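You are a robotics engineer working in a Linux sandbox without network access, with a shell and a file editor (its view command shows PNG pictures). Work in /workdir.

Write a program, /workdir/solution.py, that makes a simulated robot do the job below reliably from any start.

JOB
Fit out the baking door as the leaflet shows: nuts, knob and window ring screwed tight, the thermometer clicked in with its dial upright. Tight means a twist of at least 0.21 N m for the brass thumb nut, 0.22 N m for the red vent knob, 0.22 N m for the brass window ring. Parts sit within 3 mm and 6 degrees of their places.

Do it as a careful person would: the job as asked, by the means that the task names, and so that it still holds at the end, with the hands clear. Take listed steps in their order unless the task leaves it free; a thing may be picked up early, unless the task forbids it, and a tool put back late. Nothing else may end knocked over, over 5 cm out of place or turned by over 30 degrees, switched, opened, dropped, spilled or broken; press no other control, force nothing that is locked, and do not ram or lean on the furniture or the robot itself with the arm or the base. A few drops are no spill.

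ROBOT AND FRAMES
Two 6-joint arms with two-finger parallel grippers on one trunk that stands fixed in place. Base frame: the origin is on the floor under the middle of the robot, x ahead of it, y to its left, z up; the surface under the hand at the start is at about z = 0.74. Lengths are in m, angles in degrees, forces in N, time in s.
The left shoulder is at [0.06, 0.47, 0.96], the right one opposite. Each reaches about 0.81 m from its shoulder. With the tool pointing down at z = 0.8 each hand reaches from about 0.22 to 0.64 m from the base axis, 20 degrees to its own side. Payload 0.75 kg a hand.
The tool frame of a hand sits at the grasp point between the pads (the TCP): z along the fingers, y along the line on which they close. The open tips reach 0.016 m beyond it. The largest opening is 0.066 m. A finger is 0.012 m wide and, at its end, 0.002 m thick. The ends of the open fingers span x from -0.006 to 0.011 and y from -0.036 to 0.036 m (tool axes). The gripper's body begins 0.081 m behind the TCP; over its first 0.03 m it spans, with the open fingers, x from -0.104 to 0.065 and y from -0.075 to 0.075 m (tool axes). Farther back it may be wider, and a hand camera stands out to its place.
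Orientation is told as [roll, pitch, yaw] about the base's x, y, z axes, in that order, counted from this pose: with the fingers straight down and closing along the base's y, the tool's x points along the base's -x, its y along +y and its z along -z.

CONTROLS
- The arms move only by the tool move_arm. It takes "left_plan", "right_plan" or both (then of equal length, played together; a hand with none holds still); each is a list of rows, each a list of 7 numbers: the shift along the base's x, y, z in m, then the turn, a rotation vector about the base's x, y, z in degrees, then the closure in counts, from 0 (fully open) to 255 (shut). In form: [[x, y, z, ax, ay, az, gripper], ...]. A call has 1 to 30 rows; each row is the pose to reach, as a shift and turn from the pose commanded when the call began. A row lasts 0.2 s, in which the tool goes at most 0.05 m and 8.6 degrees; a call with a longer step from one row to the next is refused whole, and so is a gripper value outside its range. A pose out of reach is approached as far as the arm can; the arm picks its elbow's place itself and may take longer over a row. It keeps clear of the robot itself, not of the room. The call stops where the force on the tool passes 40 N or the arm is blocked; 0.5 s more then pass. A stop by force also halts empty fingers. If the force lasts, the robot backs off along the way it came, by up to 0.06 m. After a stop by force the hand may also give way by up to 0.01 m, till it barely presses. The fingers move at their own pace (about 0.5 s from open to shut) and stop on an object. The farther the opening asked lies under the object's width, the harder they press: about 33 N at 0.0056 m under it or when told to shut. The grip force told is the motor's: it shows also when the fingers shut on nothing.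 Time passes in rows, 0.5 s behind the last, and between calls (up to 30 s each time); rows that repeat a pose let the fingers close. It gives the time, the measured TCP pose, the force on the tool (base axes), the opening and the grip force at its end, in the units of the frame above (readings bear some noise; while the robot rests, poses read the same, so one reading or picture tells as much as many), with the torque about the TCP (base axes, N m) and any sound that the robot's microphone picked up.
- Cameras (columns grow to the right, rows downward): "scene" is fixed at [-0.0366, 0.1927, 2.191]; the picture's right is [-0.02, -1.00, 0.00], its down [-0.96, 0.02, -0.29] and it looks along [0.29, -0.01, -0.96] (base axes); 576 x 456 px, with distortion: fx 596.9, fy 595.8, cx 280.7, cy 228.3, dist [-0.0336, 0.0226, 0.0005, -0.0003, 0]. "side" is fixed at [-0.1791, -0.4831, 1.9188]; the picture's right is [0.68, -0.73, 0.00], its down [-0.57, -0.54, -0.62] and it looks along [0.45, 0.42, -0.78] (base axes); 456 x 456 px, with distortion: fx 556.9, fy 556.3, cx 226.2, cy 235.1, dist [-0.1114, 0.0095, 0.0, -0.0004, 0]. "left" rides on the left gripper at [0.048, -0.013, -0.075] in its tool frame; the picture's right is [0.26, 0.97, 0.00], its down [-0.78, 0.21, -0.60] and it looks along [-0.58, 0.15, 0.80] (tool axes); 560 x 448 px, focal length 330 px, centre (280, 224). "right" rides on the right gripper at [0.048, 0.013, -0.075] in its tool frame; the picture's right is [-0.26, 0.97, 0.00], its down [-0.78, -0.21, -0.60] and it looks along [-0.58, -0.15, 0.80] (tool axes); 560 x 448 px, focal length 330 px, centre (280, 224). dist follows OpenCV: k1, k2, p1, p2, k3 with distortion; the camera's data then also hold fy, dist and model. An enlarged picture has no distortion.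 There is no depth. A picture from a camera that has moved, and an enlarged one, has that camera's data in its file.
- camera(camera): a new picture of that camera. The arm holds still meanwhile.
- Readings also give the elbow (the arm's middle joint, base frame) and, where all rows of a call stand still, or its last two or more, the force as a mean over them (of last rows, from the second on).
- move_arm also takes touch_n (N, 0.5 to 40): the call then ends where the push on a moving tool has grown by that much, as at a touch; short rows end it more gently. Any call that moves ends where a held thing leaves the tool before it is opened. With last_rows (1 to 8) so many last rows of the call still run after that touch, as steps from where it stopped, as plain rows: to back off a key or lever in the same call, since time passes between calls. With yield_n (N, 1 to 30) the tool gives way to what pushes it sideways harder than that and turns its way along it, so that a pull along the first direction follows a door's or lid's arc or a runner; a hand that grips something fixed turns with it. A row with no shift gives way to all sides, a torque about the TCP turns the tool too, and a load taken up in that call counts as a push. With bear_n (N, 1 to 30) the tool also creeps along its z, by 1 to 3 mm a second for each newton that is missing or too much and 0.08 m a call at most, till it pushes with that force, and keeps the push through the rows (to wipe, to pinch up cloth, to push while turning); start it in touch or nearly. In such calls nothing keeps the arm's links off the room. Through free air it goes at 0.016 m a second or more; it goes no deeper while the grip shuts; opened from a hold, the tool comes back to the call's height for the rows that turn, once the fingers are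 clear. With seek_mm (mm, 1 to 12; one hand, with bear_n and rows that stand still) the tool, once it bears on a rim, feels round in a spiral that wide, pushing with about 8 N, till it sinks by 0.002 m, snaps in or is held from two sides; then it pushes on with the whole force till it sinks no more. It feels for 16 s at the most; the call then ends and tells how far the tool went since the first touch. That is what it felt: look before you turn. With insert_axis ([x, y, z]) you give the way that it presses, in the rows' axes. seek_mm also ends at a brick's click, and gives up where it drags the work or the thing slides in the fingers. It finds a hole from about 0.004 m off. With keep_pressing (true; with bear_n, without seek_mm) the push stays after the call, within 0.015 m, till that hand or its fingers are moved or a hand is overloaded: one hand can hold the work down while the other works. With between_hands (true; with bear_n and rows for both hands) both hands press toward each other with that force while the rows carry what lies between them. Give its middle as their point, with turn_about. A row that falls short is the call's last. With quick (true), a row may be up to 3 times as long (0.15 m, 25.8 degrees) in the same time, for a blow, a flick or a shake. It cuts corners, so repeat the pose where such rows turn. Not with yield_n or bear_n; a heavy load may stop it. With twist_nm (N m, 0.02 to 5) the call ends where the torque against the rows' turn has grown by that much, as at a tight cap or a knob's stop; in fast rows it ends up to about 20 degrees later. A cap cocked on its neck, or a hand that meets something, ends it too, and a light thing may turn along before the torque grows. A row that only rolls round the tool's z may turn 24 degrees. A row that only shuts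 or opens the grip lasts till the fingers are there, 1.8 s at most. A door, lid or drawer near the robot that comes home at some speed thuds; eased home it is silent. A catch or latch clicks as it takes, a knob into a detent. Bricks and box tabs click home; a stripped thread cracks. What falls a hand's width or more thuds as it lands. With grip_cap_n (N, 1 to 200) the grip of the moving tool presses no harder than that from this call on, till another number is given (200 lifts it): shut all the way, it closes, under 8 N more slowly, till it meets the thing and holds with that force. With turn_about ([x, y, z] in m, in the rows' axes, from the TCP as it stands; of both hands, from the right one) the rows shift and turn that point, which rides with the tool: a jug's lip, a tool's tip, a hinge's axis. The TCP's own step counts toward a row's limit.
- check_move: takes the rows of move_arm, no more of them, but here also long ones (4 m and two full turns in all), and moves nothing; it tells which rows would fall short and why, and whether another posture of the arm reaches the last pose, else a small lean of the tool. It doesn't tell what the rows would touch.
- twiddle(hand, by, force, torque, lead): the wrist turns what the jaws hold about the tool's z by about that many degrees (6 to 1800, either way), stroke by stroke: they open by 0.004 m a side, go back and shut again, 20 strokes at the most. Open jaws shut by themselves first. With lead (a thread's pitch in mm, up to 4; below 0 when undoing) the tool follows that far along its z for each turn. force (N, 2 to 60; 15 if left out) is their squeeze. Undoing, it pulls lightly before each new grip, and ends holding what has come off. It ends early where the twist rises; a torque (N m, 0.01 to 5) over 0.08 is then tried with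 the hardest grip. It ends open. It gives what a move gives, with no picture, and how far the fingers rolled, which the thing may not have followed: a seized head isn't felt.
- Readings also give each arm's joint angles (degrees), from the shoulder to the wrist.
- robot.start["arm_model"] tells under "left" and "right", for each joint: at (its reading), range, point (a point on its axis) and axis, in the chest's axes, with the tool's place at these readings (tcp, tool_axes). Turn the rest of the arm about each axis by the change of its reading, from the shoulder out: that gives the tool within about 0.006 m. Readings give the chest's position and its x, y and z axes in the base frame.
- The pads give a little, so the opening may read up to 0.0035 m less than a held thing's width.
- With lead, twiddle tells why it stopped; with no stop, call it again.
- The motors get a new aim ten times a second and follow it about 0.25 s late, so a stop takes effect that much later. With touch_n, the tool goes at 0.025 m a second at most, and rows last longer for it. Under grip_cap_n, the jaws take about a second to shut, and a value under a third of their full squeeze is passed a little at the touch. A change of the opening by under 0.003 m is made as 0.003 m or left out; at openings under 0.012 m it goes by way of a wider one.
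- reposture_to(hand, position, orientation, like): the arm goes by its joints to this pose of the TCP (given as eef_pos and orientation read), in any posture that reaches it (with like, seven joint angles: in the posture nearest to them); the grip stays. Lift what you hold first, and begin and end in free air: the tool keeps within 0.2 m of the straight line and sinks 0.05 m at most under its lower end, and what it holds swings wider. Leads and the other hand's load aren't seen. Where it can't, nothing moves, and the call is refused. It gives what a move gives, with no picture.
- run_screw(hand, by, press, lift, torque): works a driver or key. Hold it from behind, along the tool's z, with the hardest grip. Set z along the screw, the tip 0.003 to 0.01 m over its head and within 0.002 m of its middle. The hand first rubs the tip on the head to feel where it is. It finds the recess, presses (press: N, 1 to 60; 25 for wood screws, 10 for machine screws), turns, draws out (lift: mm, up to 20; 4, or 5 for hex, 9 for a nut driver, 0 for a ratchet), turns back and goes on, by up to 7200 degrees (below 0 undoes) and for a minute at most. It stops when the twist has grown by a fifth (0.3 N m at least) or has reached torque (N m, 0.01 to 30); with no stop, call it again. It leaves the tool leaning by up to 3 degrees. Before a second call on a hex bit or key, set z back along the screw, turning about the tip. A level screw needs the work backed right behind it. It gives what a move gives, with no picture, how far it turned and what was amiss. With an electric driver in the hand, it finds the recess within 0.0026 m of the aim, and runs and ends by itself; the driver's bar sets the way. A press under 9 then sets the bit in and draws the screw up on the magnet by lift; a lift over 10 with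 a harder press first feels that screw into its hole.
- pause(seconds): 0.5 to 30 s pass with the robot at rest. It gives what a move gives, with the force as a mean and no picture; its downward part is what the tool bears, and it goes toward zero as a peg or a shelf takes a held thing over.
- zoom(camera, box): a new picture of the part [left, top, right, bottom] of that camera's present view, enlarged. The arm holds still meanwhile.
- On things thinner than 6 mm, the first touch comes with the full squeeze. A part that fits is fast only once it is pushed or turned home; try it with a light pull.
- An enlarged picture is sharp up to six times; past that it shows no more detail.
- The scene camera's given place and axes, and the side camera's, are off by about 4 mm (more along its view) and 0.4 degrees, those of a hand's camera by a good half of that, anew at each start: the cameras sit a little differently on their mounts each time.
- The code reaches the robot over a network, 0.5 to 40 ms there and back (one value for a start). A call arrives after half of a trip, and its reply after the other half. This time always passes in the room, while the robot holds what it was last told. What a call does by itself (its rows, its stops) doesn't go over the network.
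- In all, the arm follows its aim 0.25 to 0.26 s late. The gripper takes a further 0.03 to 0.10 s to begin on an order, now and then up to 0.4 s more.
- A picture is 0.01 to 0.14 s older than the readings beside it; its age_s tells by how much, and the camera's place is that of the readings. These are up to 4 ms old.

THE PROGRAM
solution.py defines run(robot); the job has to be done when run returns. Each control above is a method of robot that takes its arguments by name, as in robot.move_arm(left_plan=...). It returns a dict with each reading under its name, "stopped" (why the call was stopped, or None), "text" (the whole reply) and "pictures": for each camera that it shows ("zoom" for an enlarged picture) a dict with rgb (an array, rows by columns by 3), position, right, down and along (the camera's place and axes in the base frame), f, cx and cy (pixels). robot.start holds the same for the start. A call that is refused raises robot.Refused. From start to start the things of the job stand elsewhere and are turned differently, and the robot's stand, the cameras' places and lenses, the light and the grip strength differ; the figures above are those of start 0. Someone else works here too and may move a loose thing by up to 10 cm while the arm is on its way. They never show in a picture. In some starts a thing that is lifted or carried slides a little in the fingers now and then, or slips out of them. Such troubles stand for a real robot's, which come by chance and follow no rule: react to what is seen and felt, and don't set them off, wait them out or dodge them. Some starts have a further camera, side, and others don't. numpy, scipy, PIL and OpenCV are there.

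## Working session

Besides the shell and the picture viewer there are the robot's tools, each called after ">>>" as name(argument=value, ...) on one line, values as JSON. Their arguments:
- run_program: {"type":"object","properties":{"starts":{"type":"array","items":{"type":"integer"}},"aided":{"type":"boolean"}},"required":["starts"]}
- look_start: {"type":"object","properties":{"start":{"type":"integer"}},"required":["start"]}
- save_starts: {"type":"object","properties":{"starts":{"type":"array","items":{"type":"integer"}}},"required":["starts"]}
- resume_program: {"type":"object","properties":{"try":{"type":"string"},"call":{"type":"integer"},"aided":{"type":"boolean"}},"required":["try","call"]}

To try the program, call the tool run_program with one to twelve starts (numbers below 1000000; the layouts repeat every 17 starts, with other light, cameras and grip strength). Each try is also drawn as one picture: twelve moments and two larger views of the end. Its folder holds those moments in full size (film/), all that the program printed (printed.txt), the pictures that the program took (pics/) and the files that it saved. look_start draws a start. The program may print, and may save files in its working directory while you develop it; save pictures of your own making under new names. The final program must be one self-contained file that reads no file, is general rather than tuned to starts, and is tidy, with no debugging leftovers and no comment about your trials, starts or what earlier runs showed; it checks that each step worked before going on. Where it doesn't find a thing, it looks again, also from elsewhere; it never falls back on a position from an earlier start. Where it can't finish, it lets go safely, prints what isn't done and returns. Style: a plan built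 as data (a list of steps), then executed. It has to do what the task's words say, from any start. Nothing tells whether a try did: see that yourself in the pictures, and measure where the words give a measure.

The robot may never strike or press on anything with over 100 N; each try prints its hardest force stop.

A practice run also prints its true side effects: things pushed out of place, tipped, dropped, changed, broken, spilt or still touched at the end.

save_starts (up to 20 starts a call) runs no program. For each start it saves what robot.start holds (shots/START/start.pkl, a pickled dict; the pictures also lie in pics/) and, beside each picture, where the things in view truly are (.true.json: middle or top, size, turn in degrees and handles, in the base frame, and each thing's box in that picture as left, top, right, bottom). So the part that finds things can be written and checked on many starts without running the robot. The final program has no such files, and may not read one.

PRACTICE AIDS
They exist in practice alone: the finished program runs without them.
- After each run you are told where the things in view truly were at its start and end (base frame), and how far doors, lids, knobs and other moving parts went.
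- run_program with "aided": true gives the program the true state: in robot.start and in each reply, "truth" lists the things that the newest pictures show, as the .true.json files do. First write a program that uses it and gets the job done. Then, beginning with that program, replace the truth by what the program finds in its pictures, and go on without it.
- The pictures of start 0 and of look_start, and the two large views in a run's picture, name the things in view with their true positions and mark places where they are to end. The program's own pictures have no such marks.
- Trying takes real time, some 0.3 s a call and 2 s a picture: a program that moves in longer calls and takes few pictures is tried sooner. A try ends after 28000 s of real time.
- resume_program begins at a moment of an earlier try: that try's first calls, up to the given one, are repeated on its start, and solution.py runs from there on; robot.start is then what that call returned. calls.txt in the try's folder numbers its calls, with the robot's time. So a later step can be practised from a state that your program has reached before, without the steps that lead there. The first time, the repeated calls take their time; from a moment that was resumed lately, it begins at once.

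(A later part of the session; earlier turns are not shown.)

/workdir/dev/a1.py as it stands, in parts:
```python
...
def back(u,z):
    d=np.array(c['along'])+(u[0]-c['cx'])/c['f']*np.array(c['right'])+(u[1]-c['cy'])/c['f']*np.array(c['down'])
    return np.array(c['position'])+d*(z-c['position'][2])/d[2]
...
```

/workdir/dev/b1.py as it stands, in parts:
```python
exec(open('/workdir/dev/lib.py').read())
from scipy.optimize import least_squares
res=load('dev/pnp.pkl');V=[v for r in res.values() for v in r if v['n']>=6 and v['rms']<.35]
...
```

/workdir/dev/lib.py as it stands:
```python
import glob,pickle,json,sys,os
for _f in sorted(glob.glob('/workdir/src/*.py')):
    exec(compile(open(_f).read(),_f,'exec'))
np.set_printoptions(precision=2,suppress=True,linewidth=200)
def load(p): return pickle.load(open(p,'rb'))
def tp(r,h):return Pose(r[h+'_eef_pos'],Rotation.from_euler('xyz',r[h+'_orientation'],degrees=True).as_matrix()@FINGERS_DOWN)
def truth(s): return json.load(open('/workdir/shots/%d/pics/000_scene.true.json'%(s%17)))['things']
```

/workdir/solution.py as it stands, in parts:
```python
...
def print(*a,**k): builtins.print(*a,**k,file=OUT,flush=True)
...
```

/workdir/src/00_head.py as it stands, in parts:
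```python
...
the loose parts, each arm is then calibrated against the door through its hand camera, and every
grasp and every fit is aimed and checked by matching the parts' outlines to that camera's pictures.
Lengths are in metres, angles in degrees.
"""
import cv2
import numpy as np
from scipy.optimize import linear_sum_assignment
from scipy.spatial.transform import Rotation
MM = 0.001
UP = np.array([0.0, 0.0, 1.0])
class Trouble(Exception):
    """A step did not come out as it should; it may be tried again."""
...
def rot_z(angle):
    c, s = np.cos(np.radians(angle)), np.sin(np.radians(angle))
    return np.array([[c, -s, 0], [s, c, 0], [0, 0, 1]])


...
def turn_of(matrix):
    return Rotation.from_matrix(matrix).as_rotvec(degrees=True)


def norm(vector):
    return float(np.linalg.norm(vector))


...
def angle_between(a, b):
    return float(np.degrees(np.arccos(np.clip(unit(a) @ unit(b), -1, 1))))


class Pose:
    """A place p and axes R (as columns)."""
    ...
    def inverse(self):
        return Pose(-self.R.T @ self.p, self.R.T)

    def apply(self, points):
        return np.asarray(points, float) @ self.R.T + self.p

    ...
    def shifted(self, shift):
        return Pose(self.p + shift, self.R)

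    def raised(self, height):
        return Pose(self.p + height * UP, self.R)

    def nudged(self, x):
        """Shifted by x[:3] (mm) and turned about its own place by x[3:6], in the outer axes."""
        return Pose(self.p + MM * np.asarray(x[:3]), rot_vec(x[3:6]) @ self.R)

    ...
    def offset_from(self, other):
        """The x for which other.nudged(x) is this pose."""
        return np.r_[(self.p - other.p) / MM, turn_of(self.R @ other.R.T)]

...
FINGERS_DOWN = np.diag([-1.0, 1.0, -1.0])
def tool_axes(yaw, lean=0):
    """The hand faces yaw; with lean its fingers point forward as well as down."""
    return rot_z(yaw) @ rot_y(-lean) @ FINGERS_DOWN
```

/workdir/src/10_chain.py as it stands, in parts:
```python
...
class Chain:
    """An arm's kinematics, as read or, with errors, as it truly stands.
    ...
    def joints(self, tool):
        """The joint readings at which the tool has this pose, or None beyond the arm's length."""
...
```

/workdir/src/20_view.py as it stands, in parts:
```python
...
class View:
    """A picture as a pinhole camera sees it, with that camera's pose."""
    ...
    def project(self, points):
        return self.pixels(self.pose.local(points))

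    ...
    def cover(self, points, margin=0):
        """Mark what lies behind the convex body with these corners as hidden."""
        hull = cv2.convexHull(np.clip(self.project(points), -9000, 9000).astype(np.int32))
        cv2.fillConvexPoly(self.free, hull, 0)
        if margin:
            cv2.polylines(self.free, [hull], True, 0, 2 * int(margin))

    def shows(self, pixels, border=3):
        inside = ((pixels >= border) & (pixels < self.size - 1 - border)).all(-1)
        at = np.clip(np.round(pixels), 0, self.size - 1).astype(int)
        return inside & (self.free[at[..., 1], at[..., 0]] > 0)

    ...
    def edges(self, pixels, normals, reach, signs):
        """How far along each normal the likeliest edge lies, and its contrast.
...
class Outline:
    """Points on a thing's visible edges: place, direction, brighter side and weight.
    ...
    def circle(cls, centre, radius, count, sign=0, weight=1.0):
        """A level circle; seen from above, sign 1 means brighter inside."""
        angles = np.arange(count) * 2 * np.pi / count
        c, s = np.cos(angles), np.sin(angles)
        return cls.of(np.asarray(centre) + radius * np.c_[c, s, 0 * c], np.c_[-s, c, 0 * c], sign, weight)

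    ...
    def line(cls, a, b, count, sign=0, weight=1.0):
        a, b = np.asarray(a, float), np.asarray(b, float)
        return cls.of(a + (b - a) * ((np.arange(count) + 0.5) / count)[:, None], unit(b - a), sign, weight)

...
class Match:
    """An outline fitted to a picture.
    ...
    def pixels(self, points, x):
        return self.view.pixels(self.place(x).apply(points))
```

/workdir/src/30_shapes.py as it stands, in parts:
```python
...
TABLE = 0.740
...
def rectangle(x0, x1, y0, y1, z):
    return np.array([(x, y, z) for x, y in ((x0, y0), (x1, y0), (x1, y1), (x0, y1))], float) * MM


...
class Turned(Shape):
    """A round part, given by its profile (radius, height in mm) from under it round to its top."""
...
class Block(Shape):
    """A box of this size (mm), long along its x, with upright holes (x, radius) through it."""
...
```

View /tmp/m1.png

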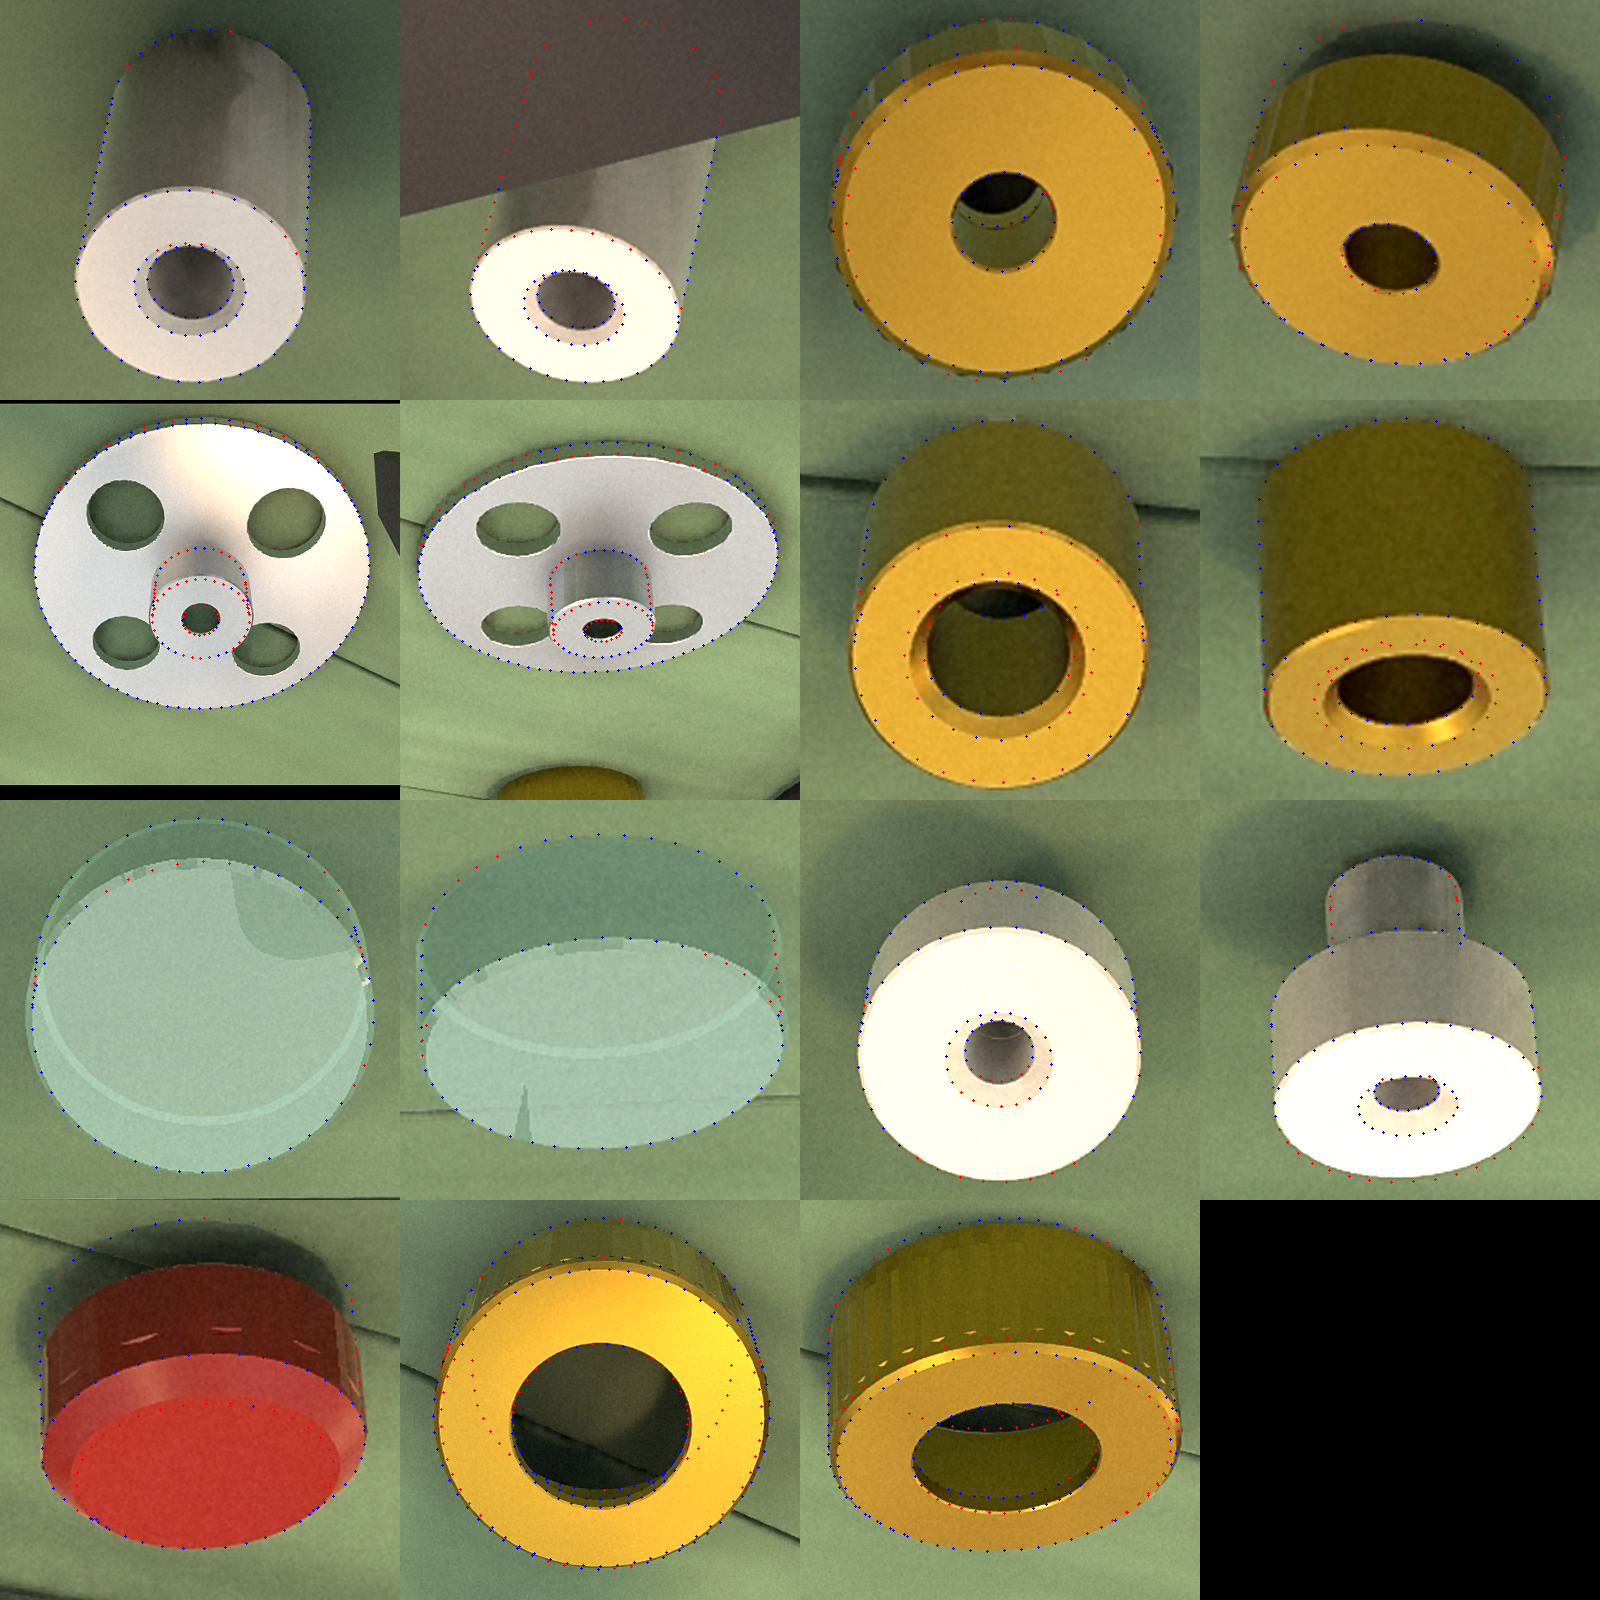

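```bash
cd /workdir && cat >> src/30_shapes.py <<'EOF'


class Door:
    """The door, in its own frame: origin under its middle on the table, x toward the arch."""
    TOP = 30 * MM
    WINDOW = np.array([80, -65, 42]) * MM
    SOCKET = np.array([80, 65, 34]) * MM
    STUDS = np.array([[-15, 75, 30], [-15, -75, 30]]) * MM
    VENT = np.array([-100, 0, 30]) * MM
    NECK_TOP, STUD_TOP, VENT_TOP = 45.8 * MM, 101 * MM, 77 * MM
    ARCH = np.radians(np.arange(0, 181, 18))
    RIVETS = MM * np.array([(x, side * y, 30.5) for x, y in ((-146, 90), (-146, 171), (-70, 171)) for side in (1, -1)]
                           + [(5 + 141 * np.sin(a), 171 * np.cos(a), 30.5) for a in ARCH])

    def __init__(self):
        angles = np.radians(np.arange(0, 181, 4.5))
        arch = np.c_[4.5 + 155.4 * np.sin(angles), -185 * np.cos(angles), np.full(len(angles), 30)]
        self.rim = MM * np.vstack([arch, [(-160, 185, 30), (-160, -185, 30)]])
        self.outline = Outline()
        for a, b in zip(self.rim, np.roll(self.rim, -1, 0)):
            self.outline += Outline.line(a, b, int(1 + norm(b - a) / 0.015))
        for rivet in self.RIVETS:
            self.outline += Outline.circle(rivet, 3.45 * MM, 10, 1, 0.6)
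        for angle in range(0, 360, 90):
            self.outline += Outline.circle(self.VENT + rot_z(angle) @ [28 * MM, 0, 0.3 * MM], 9.2 * MM, 14, -1)
        self.outline += Outline.circle(self.WINDOW + 3.6 * MM * UP, 23.05 * MM, 32, 1)
        self.outline += Outline.circle(self.WINDOW, 14.2 * MM, 20, -1)
        self.outline += Outline.circle(self.SOCKET + 0.2 * MM * UP, 15.1 * MM, 28, 1)
        self.posts = [(*stud[:2], 4 * MM, self.STUD_TOP) for stud in self.STUDS]
        self.posts += [(*self.VENT[:2], 4 * MM, self.VENT_TOP)]
        for x, y, _, top in self.posts:
            self.outline += Outline.circle([x, y, top - 0.3 * MM], 2.95 * MM, 10)
        self.posts += [(*self.WINDOW[:2], 23 * MM, self.NECK_TOP), (*self.SOCKET[:2], 15 * MM, self.SOCKET[2])]


DOOR = Door()


class Hand:
    """The gripper in its tool frame."""
    FINGER = np.vstack([rectangle(-2, 8.3, -0.3, 2.7, 16.6), rectangle(-30, 24, 7.7, 36, -62)])
    CARRIAGE = np.vstack([rectangle(-31, 32, 8, 40, -50), rectangle(-31, 32, 8, 40, -81)])
    BODY = [np.vstack([rectangle(*span, near), rectangle(*span, far)]) for span, near, far in (
        ((-38, 38, -75, 75), -81, -115), ((-104, -38, -24, 24), -81, -125),
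        ((30, 66, -30, 30), -69, -115), ((-45, 45, -40, 40), -115, -235))]
    EDGES = (((-1.63, -0.2, 16.57), (-18.47, 4.49, -30), 14), ((8.02, -0.2, 16.5), (-1.63, -0.2, 16.57), 5),
             ((14.42, 15.91, -15), (8.02, 2.51, 16.5), 14))

    @staticmethod
    def both(points, width):
        """The points of one finger, for the two fingers at this opening."""
        return [(points + [0, width / 2, 0]) * [1, side, 1] for side in (-1, 1)]

    @classmethod
    def jaws(cls, width):
        return cls.both(cls.FINGER, width) + cls.both(cls.CARRIAGE, width)

    @classmethod
    def outline(cls, width):
        outline = Outline()
        for a, b, count in cls.EDGES:
            for start, end in cls.both(np.array([a, b]) * MM, width):
                outline += Outline.line(start + 0.12 * (end - start), end - 0.12 * (end - start), count)
        return outline
EOF
cat > src/40_arm.py <<'EOF'


# ---------------------------------------------------------------------------------- one arm

FULL_OPENING = 0.066


class Arm:
    """Moves one arm to true poses.

    Each joint sticks until its aim leads it by more than its friction band, so the lead (play) is
    tracked and taken up whenever a joint has to turn back.
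    """
    STIFFNESS = np.array([1.5, 1.45, 2.0, 0.2, 0.7, 0.18])
    MOUNT_SIGMA = np.array([2.5, 2.5, 2.5, 0.25, 0.25, 0.25])

    def __init__(self, robot, side):
        self.robot, self.side = robot, side
        self.outward = 1 if side == "left" else -1
        self.shoulder = np.array([0.06, 0.47 * self.outward, 0.96])
        self.nominal, self.chain = Chain(self.shoulder), Chain(self.shoulder)
        self.note(robot.start)
        self.aim, self.play = self.read_pose, np.zeros(6)
        self.friction = np.ones(6)
        self.opening = FULL_OPENING
        self.told_mount = self.read_pose.inverse() @ View(robot.start["pictures"][side]).told
        self.mount = self.told_mount
        self.errors = np.zeros(len(Chain.SIGMA) + 6)
        self.sightings = []

    def note(self, reply):
        """Keep this arm's readings of a reply."""
        axes = Rotation.from_euler("xyz", reply[f"{self.side}_orientation"], degrees=True).as_matrix()
        self.read_pose = Pose(reply[f"{self.side}_eef_pos"], axes @ FINGERS_DOWN)
        self.q = self.nominal.joints(self.read_pose)
        self.width = float(reply[f"{self.side}_grip_width"])
        self.squeeze = float(reply[f"{self.side}_grip_force"])
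        self.force = np.array(reply[f"{self.side}_ft_force"], float)
        self.torque = np.array(reply[f"{self.side}_torque"], float)
        self.stopped = reply.get("stopped")
        self.text = reply.get("text", "")

    @property
    def tool(self):
        return self.chain.tool(self.q)

    def band(self, q):
        upper, fore = np.sin(np.radians([q[1] + 11.3, q[1] + q[2]]))
        shoulder = max(0.45 + 0.9 * upper + 0.3 * fore, 0.5)
        return self.friction * [0.16, shoulder, 0.3 + 0.4 * fore, 0.28, 0.32, 0.22]

    def slopes(self, q, point):
        """How a point (mm) of the tool frame and the tool's axes (degrees) move per degree of each joint."""
        tip = Pose(point)
        here = self.chain.tool(q) @ tip
        return np.column_stack([(self.chain.tool(q + 0.01 * e) @ tip).offset_from(here) / 0.01 for e in np.eye(6)])

    # -- motion

    def send(self, aims, **options):
        """Lead the arm's aim through these joint angles, in as many rows and calls as that needs."""
        poses, last = [], self.nominal.joints(self.aim)
        for q in aims:
            step = self.nominal.tool(q).offset_from(self.nominal.tool(last))
            parts = int(1 + max(norm(step[:3]) / 47, norm(step[3:]) / 8.3))
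            poses += [self.nominal.tool(last + (q - last) * (k + 1) / parts) for k in range(parts)]
            last = q
        closure = 255 * (1 - self.opening / FULL_OPENING)
        while poses:
            rows = []
            while poses and len(rows) < 30 and not (rows and norm(rows[-1][3:6]) > 168):
                end = poses.pop(0)
                rows.append([*map(float, end.p - self.aim.p), *map(float, turn_of(end.R @ self.aim.R.T)), closure])
            self.note(self.robot.move_arm(**{f"{self.side}_plan": rows}, **options))
            self.aim = end
            if self.stopped:
                return

    def drive(self, path, free=True, push=None, **options):
        """Take the joints through a path; push is a further lead of each joint at its end."""
        start, play = self.q, self.play.copy()
        centre = self.nominal.joints(self.aim) - start - play
        aims, last = [], start
        for q in path:
            moving = np.abs(q - last) > 0.02
            lead = np.where(moving, np.sign(q - last) * self.band(q), play)
            if not aims and np.abs(lead - play).max() > 0.5:
                aims.append(last + centre + play + 0.8 * (lead - play))
            last, play = np.where(moving, q, last), lead
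            aims.append(last + centre + play)
        if push is not None:
            aims[-1] = aims[-1] + push
        self.send(aims, **options)
        if self.stopped:
            self.aim, self.play = self.read_pose, np.zeros(6)
            return
        before, self.play = self.play, aims[-1] - centre - self.q
        if free:
            band = self.band(self.q)
            travel = (self.q - start) * np.sign(play)
            moved = np.abs(self.q - start) > 0.1
            if np.abs(last - start).max() < 8:
                turned = (travel > 0.1) & (before * np.sign(play) < -0.8 * band)
                gain = np.clip(np.abs(self.play - before) / (2 * band), 0.6, 1.6) ** 0.6
                self.friction *= np.where(turned, gain, 1)
            band = self.band(self.q)
            self.play = np.where(moved, np.sign(play) * band, np.clip(self.play, -band, band))

    def joints_for(self, goal, tip):
        """Joint angles that bring the tip to its goal, sparing shoulder and elbow a slight turn back."""
        q = self.chain.joints(goal)
        if q is None:
            raise Trouble(f"the {self.side} arm cannot reach that far")
        change = q - self.q
        spared = (np.abs(change) < np.where(change * self.play < 0, 0.35, 0.1)) & np.isin(range(6), (1, 2))
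        if spared.any():
            slopes = self.slopes(q, tip) / np.array([0.1, 0.1, 1.0, 0.5, 0.5, 0.5])[:, None]
            q[~spared] += np.linalg.lstsq(slopes[:, ~spared], slopes[:, spared] @ change[spared], rcond=None)[0]
            q[spared] = self.q[spared]
        return q

    def glide(self, goal, tip=np.zeros(3), step=0.025, **options):
        """Move in a straight line, slowing toward the end."""
        start, end = self.tool, self.joints_for(goal, tip)
        way = self.chain.tool(end).offset_from(start)
        count = int(1 + 1.4 * max(norm(way[:3]) * MM / step, norm(way[3:]) / 8))
        path = [self.chain.joints(start.nudged(way * np.sin(np.pi / 2 * k / count))) for k in range(1, count)]
        if any(q is None for q in path):
            raise Trouble(f"the {self.side} arm cannot reach that far")
        still = np.abs(end - self.q) < 1e-6
        self.drive([np.where(still, self.q, q) for q in path] + [end], **options)

    def swing(self, *stations):
        """Move joint by joint through these joint angles."""
        path, last = [], self.q
        for q in stations:
            way = self.chain.tool(q).offset_from(self.chain.tool(last))
            count = int(1 + max(norm(way[:3]) / 42, np.abs(q - last).max() / 8))
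            path += [last + (q - last) * (k + 1) / count for k in range(count)]
            last = q
        self.drive(path + [last])

    def miss(self, goal, tip):
        return goal.apply(tip) - self.tool.apply(tip)

    def settle(self, goal, tip=np.zeros(3), within=0.4 * MM, **options):
        """Glide to the goal and correct until the tip stands over its place."""
        self.glide(goal, tip, **options)
        for _ in range(5):
            miss = self.miss(goal, tip)
            if norm(miss[:2]) < within and abs(miss[2]) < 3 * within:
                return
            self.glide(goal, tip, **options)

    def grip(self, opening, rows=1, **options):
        self.opening = float(np.clip(opening, 0, FULL_OPENING))
        self.send([self.nominal.joints(self.aim)] * rows, **options)

    def regain_aim(self):
        """In free air: give the arm an aim that is known exactly."""
        angles = Rotation.from_matrix(self.read_pose.R @ FINGERS_DOWN).as_euler("xyz", degrees=True)
        self.aim, self.play = self.read_pose, np.zeros(6)
        self.note(self.robot.reposture_to(hand=self.side, position=self.aim.p.tolist(), orientation=angles.tolist()))

    # -- the hand camera

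    def look(self, points=None):
        """A picture from the hand camera, enlarged around these points if any are given."""
        if points is None:
            picture = self.robot.camera(camera=self.side)["pictures"][self.side]
        else:
            local = (self.tool @ self.mount).local(points)
            pixels = np.array([280, 224]) + 330 * local[:, :2] / np.maximum(local[:, 2:], 0.01)
            half = np.array([1.25, 1]) * np.clip((np.ptp(pixels, axis=0) / [2.5, 2]).max(), 50, 224)
            middle = np.clip((pixels.min(0) + pixels.max(0)) / 2, half, [560, 448] - half)
            box = np.r_[middle - half, middle + half].tolist()
            picture = self.robot.zoom(camera=self.side, box=box)["pictures"]["zoom"]
        view = View(picture)
        q = self.nominal.joints(view.told @ self.told_mount.inverse())
        self.play, self.q = self.play - (q - self.q), q
        view.pose = self.tool @ self.mount
        for hull in Hand.jaws(self.width):
            view.cover(self.tool.apply(hull), view.f / 110)
        return view

    def sight_fingers(self):
        """Find where the camera truly sits on the hand from the fingers' edges."""
        view = self.look()
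        view.free[:] = 1
        match = Match(view, Hand.outline(self.width), lambda x: self.told_mount.nudged(x).inverse(),
                      self.MOUNT_SIGMA, (16, 10, 5, 3, 2), faint=5)
        if match.share < 0.6:
            return False
        self.sightings.append((None, self.told_mount.nudged(match.x), match.covariance(0.1, 0.02)))
        self.calibrate()
        return True

    def calibrate(self):
        """Fit the arm's and the camera's errors to all the camera poses that were measured."""
        def misses(errors):
            chain, mount = Chain(self.shoulder, errors[:-6]), self.told_mount.nudged(errors[-6:])
            return np.concatenate([weight @ (mount if q is None else chain.tool(q) @ mount).offset_from(seen)
                                   for (q, seen, _), weight in zip(self.sightings, weights)] + [errors / sigma])

        sigma = np.r_[Chain.SIGMA, self.MOUNT_SIGMA]
        weights = [np.linalg.inv(np.linalg.cholesky(spread)) for _, _, spread in self.sightings]
        self.errors = least_squares(misses, self.errors, loss="soft_l1", f_scale=2.5, x_scale=sigma, max_nfev=12).x
        self.chain, self.mount = Chain(self.shoulder, self.errors[:-6]), self.told_mount.nudged(self.errors[-6:])

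    def sight_door(self, door, hiding=(), rough=False):
        """Measure the camera's pose against the door and let the arm's model agree with it here."""
        view = self.look()
        for hull in hiding:
            view.cover(hull, 3)
        if rough:
            view.pose = turned_onto_spots(view, door.apply(DOOR.RIVETS))
        sigma, reaches = ([12, 12, 12, 3, 3, 3], (14, 9, 6, 3, 2)) if rough else ([2, 2, 2, 0.5, 0.5, 0.5], (8, 5, 3, 2))
        match = Match(view, DOOR.outline, lambda x: view.pose.nudged(x).inverse() @ door, sigma, reaches)
        if match.share < 0.7 or match.count < (90 if rough else 35):
            return False
        self.sightings.append((self.q, view.pose.nudged(match.x), match.covariance(0.25, 0.05)))
        self.calibrate()
        eye = self.tool @ self.mount
        match = Match(view, DOOR.outline, lambda x: eye.nudged(x).inverse() @ door, [0.3] * 3 + [0.05] * 3, (3, 2))
        self.chain.base = eye.nudged(match.x) @ eye.inverse() @ self.chain.base
        return True
EOF
python3 - <<'EOF'
import re
p='/workdir/src/20_view.py';s=open(p).read()
s=s.replace('''        return self.view.pixels(self.place(x).apply(points))
''','''        return self.view.pixels(self.place(x).apply(points))

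    def covariance(self, mm, degrees):
        """How unsure a fitted pose is, given this much doubt beyond what the picture leaves."""
        return np.linalg.inv(self.information / 2 + 1e-3 * np.eye(6)) + np.diag([mm ** 2] * 3 + [degrees ** 2] * 3)


def turned_onto_spots(view, points):
    """The camera's pose, turned so that these points fall on small bright spots in a dark field."""
    grey = cv2.GaussianBlur(view.rgb.min(2).astype(np.float32), (0, 0), 1)
    bright = (grey > 1.4 * cv2.morphologyEx(grey, cv2.MORPH_OPEN, np.ones((21, 21))) + 16).astype(np.uint8)
    green = view.smooth[..., 1] > 1.12 * view.smooth[..., 0] + 2
    _, _, stats, centres = cv2.connectedComponentsWithStats(bright * view.free)
    empty = np.ones(grey.shape, np.uint8)
    for (x, y, w, h, area), (u, v) in zip(stats[1:], centres[1:]):
        around = np.s_[max(y - 3, 0):y + h + 3, max(x - 3, 0):x + w + 3]
        if 6 < area < 330 and max(w, h) < 2.2 * min(w, h) and green[around].mean() < 0.3:
            empty[int(v + 0.5), int(u + 0.5)] = 0
    nearness = np.exp(-0.5 * (cv2.distanceTransform(empty, cv2.DIST_L2, 3) / 7) ** 2)
    turns = np.mgrid[-11:11.1:0.8, -11:11.1:0.8, -9:9.1:1.5].reshape(3, -1).T
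    axes = view.pose.R @ Rotation.from_rotvec(turns, degrees=True).as_matrix()
    pixels = view.pixels((points - view.pose.p) @ axes)
    at = np.clip(np.round(pixels), 0, view.size - 1).astype(int)
    return Pose(view.pose.p, axes[(nearness[at[..., 1], at[..., 0]] * view.shows(pixels)).sum(1).argmax()])
''')
open(p,'w').write(s)
p='/workdir/src/00_head.py';s=open(p).read()
s=s.replace('from scipy.optimize import linear_sum_assignment','from scipy.optimize import least_squares')
open(p,'w').write(s)
EOF
cat > /tmp/t.py <<'EOF'
exec(open('/workdir/dev/lib.py').read())
import time
class Fake:
    def camera(s,camera):return {'pictures':{camera:s.pic}}
for run in sorted(glob.glob('runs/004*')):
    LOG=load(run+'/log.pkl');n=int(run.split('start')[1]);F=Fake();F.start=load(f'shots/{n}/start.pkl')
    door=Pose([*[t for t in truth(n) if t['name']=='baking door'][0]['centre'][:2],TABLE])
    for h in('left','right'):
        A=Arm(F,h);F.pic=F.start['pictures'][h];t0=time.time();ok=A.sight_fingers();e0=A.errors[-6:].copy();o=[]
        for k,e in enumerate([e for e in LOG if e['tag']=='door' and e['h']==h]):
            F.pic=e['pic'];A.note(e['r']);A.chain=Chain(A.shoulder,A.errors[:-6]);a=A.tool;ok=A.sight_door(door,rough=k<6);o.append(norm(A.tool.offset_from(a)[:3]) if ok else -1)
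        print(n,h,np.array(o).round(1),e0[:3],A.errors[-6:],round(time.time()-t0,1))
EOF
python3 /tmp/t.py
```

```text
0 left [ 1.2  1.   1.4  1.   2.4 -1.  -1.  -1.  -1.  -1.   0.8  0.8  1.   0.2  1.2  1.5] [ 2.61 -0.1  -3.71] [ 2.39 -0.21 -3.83 -0.17  0.17  0.04] 5.5
0 right [5.3 1.7 1.7 0.7 1.  0.6 1.  0.5 0.3 0.4 0.5 0.6 0.7 0.5 0.4 0.3] [-2.8  -2.05  4.52] [-2.6  -2.24  4.49 -0.09 -0.14 -0.06] 6.2
12 left [3.3 1.4 0.7 0.5 0.2 1.7 0.4 0.3 0.4 0.3 0.5 0.3 0.1 0.7 0.2 0.5] [ 0.44  1.41 -0.42] [ 0.48  1.49 -0.47 -0.08 -0.01  0.12] 5.9
12 right [8.5 8.7 0.7 0.2 0.5 0.9 0.5 0.4 0.5 0.5 0.6 0.7 0.2 0.3 0.3 0.8] [ 2.63 -2.14 -2.33] [ 2.87 -1.91 -2.29  0.01 -0.15  0.34] 5.7
2 left [10.1  4.3  3.1  0.2  1.   0.7  3.2  1.6  0.4  0.6  0.7  0.6  0.5  0.5  0.4  0.3] [ 2.69 -1.86 -3.85] [ 2.66 -2.17 -3.8  -0.14  0.02 -0.07] 8.1
2 right [-1.   5.   0.5  0.4  0.9  0.4  0.4  0.2  0.2  0.6  0.5  0.2  0.3  0.2  0.2  0.1] [ 1.42  1.07 -0.12] [ 1.4   0.67 -0.37 -0.17  0.09 -0.2 ] 6.8
7 left [10.4  2.   0.9  0.9  0.8  0.5  0.3  0.5  0.2  0.5  0.5  0.5  0.5  0.7  0.5  0.7] [-2.14 -0.25 -0.87] [-2.06 -0.36 -0.79 -0.06 -0.14  0.03] 6.8
7 right [4.1 5.3 0.4 0.4 0.3 0.5 0.4 0.7 0.1 0.3 0.5 0.3 0.2 0.5 0.4 0.2] [-0.37  0.47  1.72] [-0.49  0.55  1.58  0.02  0.14  0.08] 5.5
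```

```bash
cd /workdir && cat > src/35_kinds.py <<'EOF'


@dataclass(eq=False)
class Kind:
    """A sort of part: where it is pinched (mm over its foot), how wide it is there, and the turn
    about its axis after which it is the same again (0 if any turn will do)."""
    name: str
    shape: Shape
    colour: str
    pinch: float
    width: float
    period: float = 0
    count: int = 1


VENT_HOLES = [(x, y, 4, 9.2) for x, y in ((28, 0), (0, 28), (-28, 0), (0, -28))]
GLASS = Kind("sight glass", Turned([(0, 0), (19, 0), (19, 13), (0, 13)]), "teal", 9, 38)
BUSH = Kind("bush", Turned([(3.5, 0), (7.5, 0), (7.5, 16), (14, 16), (14, 28), (5.2, 28), (3.5, 26)]), "white", 21.5, 28)
RING = Kind("window ring", Turned([(23.5, 0), (27.6, 0), (27.6, 22.6), (26.2, 24), (14.5, 24), (14.5, 21), (23.5, 21)]),
            "brass", 12, 56)
THERMOMETER = Kind("thermometer", Turned([(0, 0), (3, 3), (3, 43), (7, 43), (7, 49), (25.5, 49), (27, 50.5), (27, 65), (0, 65)]),
                   "white", 57, 54)
SPACER = Kind("spacer", Turned([(4.5, 1.5), (5.8, 0), (12, 0), (12, 36), (5.8, 36), (4.5, 34.5)]), "white", 24, 24, count=2)
BAR = Kind("handle bar", Block((210, 30, 22), [(-75, 4.5), (75, 4.5)]), "wood", 10, 30, period=180)
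NUT = Kind("thumb nut", Turned([(4.3, 0), (7, 0), (7, 4), (14.6, 4), (14.6, 14.8), (13.4, 16), (4.3, 16)]), "brass", 9, 30, count=2)
DISC = Kind("vent disc", Turned([(4.5, 0), (44, 0), (44, 4), (13, 4), (13, 18), (4.5, 18)], VENT_HOLES), "white", 10, 26, period=90)
COLLAR = Kind("collar", Turned([(4.5, 1.2), (5.7, 0), (9.5, 0), (9.5, 16), (5.7, 16), (4.5, 14.8)]), "brass", 7.5, 19)
KNOB = Kind("vent knob", Turned([(4.3, 0), (7, 0), (7, 4.5), (17.6, 4.5), (17.6, 18.5), (15, 21), (0, 21)]), "red", 10, 36)
KINDS = (GLASS, BUSH, RING, THERMOMETER, SPACER, BAR, NUT, DISC, COLLAR, KNOB)


@dataclass(eq=False)
class Part:
    kind: Kind
    pose: Pose
    fitted: bool = False

    @property
    def hulls(self):
        return [self.pose.apply(hull) for hull in self.kind.shape.hulls]

    @property
    def middle(self):
        return self.pose.apply(self.kind.pinch * MM * UP)
EOF
sed -i 's/^import cv2$/from dataclasses import dataclass\n\nimport cv2/' src/00_head.py
cat >> src/20_view.py <<'EOF'


def grid(reach, step, axes):
    """Shifts up to a reach along each of these axes, within a ball."""
    line = np.arange(-int(reach / step), int(reach / step) + 1) * step
    shifts = np.stack(np.meshgrid(*[line] * len(axes)), -1).reshape(-1, len(axes))
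    return shifts[np.linalg.norm(shifts, axis=1) <= reach + 1e-9] @ np.array(axes, float)


class Search:
    """Scores outlines against a picture's edges, forgiving misses of about blur pixels."""

    def __init__(self, view, blur):
        self.view, self.scale = view, min(1.0, 1.2 / blur)
        small = cv2.resize(view.smooth, None, fx=self.scale, fy=self.scale, interpolation=cv2.INTER_AREA)
        small = np.log(small + 25)
        gx, gy = (cv2.Sobel(small, -1, dx, 1 - dx, scale=1 / 8) for dx in (1, 0))
        strength = np.hypot(np.linalg.norm(gx, axis=2), np.linalg.norm(gy, axis=2)) + 1e-6
        self.maps = []
        for angle in np.radians(np.arange(0, 180, 15)):
            across = np.linalg.norm(gx * np.cos(angle) + gy * np.sin(angle), axis=2) / strength
            self.maps.append(cv2.GaussianBlur(across ** 8 * strength ** 2 / (strength ** 2 + 0.04 ** 2), (0, 0), 0.6))
        self.maps = np.array(self.maps)

    def scores(self, shape, pose, shifts):
        outline = shape.outline(pose.local(self.view.pose.p))
        points = pose.apply(outline.points)
        ahead = self.view.project(pose.apply(outline.points + 1e-4 * outline.rows[:, 3:6])) - self.view.project(points)
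        bins = np.round(np.degrees(np.arctan2(ahead[:, 0], -ahead[:, 1])) / 15).astype(int) % 12
        pixels = self.view.project(points + shifts[:, None])
        shown = self.view.shows(pixels)
        at = np.clip((pixels + 0.5) * self.scale, 0, np.array(self.maps.shape[:0:-1]) - 1).astype(int)
        found = (self.maps[bins, at[..., 1], at[..., 0]] * shown).sum(1)
        return found / np.maximum(shown.sum(1), 0.5 * len(points))


def refine(view, shape, pose, sigma, slack, frame=np.eye(3)):
    """Fit a shape that is within slack (m) of this pose; sigma is in the axes of frame, about the shape's middle."""
    pivot = Pose(pose.apply(shape.height / 2 * UP), frame)
    inner, seen_from = pivot.inverse() @ pose, view.pose.inverse() @ pivot
    reach = max(slack * view.f / seen_from.p[2], 2.5)
    x = np.zeros(6)
    for reaches in ((reach, 0.7 * reach), (max(0.45 * reach, 2.5), max(0.3 * reach, 2), 2)):
        outline = shape.outline((pivot @ Pose().nudged(x) @ inner).local(view.pose.p))
        match = Match(view, outline, lambda x: seen_from @ Pose().nudged(x) @ inner, sigma, reaches, x, faint=4)
        x = match.x
    return pivot @ Pose().nudged(x) @ inner, match


def locate(view, shape, guesses, shifts, step, sigma, frame=np.eye(3), tries=3):
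    """The pose among the shifted guesses at which the shape fits the picture best, and that fit."""
    search = Search(view, step * view.f / view.pose.local(guesses[0].p)[2])
    found = []
    for guess in guesses:
        scores = search.scores(shape, guess, shifts)
        found.append((scores.max(), guess.shifted(shifts[scores.argmax()])))
    found.sort(key=lambda item: -item[0])
    fits = [refine(view, shape, pose, sigma, 1.2 * step, frame) for _, pose in found[:tries]]
    return max(fits, key=lambda fit: fit[1].share * min(fit[1].count, 40))
EOF
cat > src/60_room.py <<'EOF'


# ---------------------------------------------------------------------------------- room to move

CARRY_HEIGHT = TABLE + 0.125


def skin(hull, spacing):
    """Points all over the faces of an eight-cornered hull."""
    counts = [int(2 + max(norm(hull[a] - hull[b]), norm(hull[c] - hull[d])) / spacing)
              for a, b, c, d in ((0, 1, 4, 5), (0, 3, 4, 7), (0, 4, 2, 6))]
    cells = np.stack(np.meshgrid(*[np.linspace(0, 1, n) for n in counts]), -1).reshape(-1, 3)
    u, v, w = cells[((cells == 0) | (cells == 1)).any(1)].T[..., None]
    near, far = ((1 - v) * ((1 - u) * a + u * b) + v * ((1 - u) * d + u * c) for a, b, c, d in (hull[:4], hull[4:]))
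    return (1 - w) * near + w * far


class Room:
    """The heights of everything on the bench, as they are and widened by growing margins."""
    CELL, CORNER, CELLS = 2 * MM, np.array([-0.2, -0.9]), (600, 900)
    MARGINS = (3, 7, 14)
    FINGER = skin(Hand.FINGER, 6 * MM)
    CARRIAGE = skin(Hand.CARRIAGE, 12 * MM)
    BODY = np.vstack([skin(hull, 14 * MM) for hull in Hand.BODY])

    def __init__(self, hulls):
        heights = np.full(self.CELLS, TABLE, np.float32)
        for hull in sorted(hulls, key=lambda hull: hull[:, 2].max()):
            cv2.fillConvexPoly(heights, cv2.convexHull(self.cells(hull)[:, ::-1].astype(np.int32)), hull[:, 2].max())
        self.heights = [cv2.dilate(heights, cv2.getStructuringElement(cv2.MORPH_ELLIPSE, (k, k)))
                        for k in 2 * (np.array(self.MARGINS + (22,)) // 2) + 1]

    def cells(self, points):
        return np.round((points[:, :2] - self.CORNER) / self.CELL).astype(int)

    def intrusion(self, points, level):
        at = np.clip(self.cells(points), 0, np.array(self.CELLS) - 1)
        return float((self.heights[level][at[:, 0], at[:, 1]] - points[:, 2]).max())

    def crowding(self, tool, opening):
        """0 if the hand has ample room here, more as it nears something, infinite if it touches."""
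        fingers = tool.apply(np.vstack(Hand.both(self.FINGER, opening)))
        body = tool.apply(np.vstack(Hand.both(self.CARRIAGE, opening) + [self.BODY]))
        for level, cost in enumerate((np.inf, 25, 6)):
            if self.intrusion(fingers, level) > 0 or self.intrusion(body, level + 1) > -(4 + 5 * level) * MM:
                return cost
        return 0

    def lets_pass(self, arm, stations, load):
        """Whether the hand and the points of its load stay well clear on a swing through the stations."""
        points = np.vstack(Hand.both(self.FINGER, arm.width) + [self.BODY, load])
        for a, b in zip([arm.q] + stations, stations):
            for share in np.linspace(0, 1, int(3 + np.abs(b - a).max() / 3))[1:-1]:
                if self.intrusion(arm.chain.tool(a + share * (b - a)).apply(points), 2) > -8 * MM:
                    return False
        return True


@dataclass
class Grasp:
    """A way to hold a kind of part: the hand faces yaw in the part's frame and leans from its axis."""
    kind: Kind
    yaw: float
    lean: float

    def tool(self, pose):
        axes = tool_axes(self.yaw, self.lean)
        pads = MM * np.array([0 if self.lean == 0 and self.kind in (NUT, KNOB, RING) else 2.5, 0, 13])
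        return pose @ Pose(self.kind.pinch * MM * UP - axes @ pads, axes)

    @property
    def opening(self):
        return min((self.kind.width + 15) * MM, FULL_OPENING)


def aloft(tool, load=np.zeros((0, 3))):
    """The tool's pose straight above this one at which hand and load clear everything on the door."""
    lowest = tool.apply(np.vstack(Hand.jaws(FULL_OPENING) + Hand.BODY + [load]))[:, 2].min()
    return tool.raised(max(CARRY_HEIGHT - lowest, 0.02))


def strain(arm, room, grasp, pose):
    """How awkward it is for the arm to hold a part at this pose so; infinite if it cannot."""
    tool = grasp.tool(pose)
    leeway = arm.chain.leeway(tool)
    if leeway < 0 or tool.R[2, 2] > -0.3 or abs(tool.R[2, 1]) > 0.2:
        return np.inf
    load = tool.local(pose.apply(np.vstack(grasp.kind.shape.hulls)))
    leeway = min(leeway, arm.chain.leeway(aloft(tool, load)))
    if leeway < 0:
        return np.inf
    twist = np.abs(arm.chain.joints(tool)[[3, 5]]).sum()
    lean = angle_between(tool.R[:, 2], -UP)
    return room.crowding(tool, grasp.opening) + 0.3 * lean + 0.02 * twist + max(8 - leeway, 0)
EOF
cat > dev/build.py <<'EOF'
"""python3 dev/build.py [tail.py ...]: concatenates src (+ dev hooks and tails) into solution.py"""
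import glob,sys
s=''.join(open(f).read() for f in sorted(glob.glob('/workdir/src/*.py')))
if len(sys.argv)>1:
    s+='\n\n'+open('/workdir/dev/hooks.py').read()
    for t in sys.argv[1:]:s+='\n\n'+open(t).read()
compile(s,'s','exec');open('/workdir/solution.py','w').write(s);print(len(s.splitlines()),'lines')
EOF
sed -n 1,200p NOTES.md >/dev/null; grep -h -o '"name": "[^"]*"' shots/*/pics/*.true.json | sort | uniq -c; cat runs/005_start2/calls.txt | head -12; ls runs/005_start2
```

```text
     68 "name": "baking door"
    136 "name": "brass thumb nut"
     68 "name": "brass window ring"
     24 "name": "leaflet"
    136 "name": "long ceramic spacer"
     68 "name": "oven thermometer"
     68 "name": "red vent knob"
     68 "name": "round sight glass"
     68 "name": "short brass collar"
     68 "name": "steel vent disc"
     68 "name": "stepped ceramic bush"
     68 "name": "wooden handle bar"
1 2.8 s move_arm
2 6.1 s move_arm
3 7.1 s move_arm
4 9.4 s move_arm
5 10.2 s move_arm
6 10.2 s camera
7 10.3 s zoom
8 11.2 s move_arm
9 12.4 s move_arm
10 13.1 s move_arm
11 13.1 s camera
12 13.2 s zoom
calls.txt
film
film.png
log.pkl
out.txt
pics
printed.txt
solution.py
```

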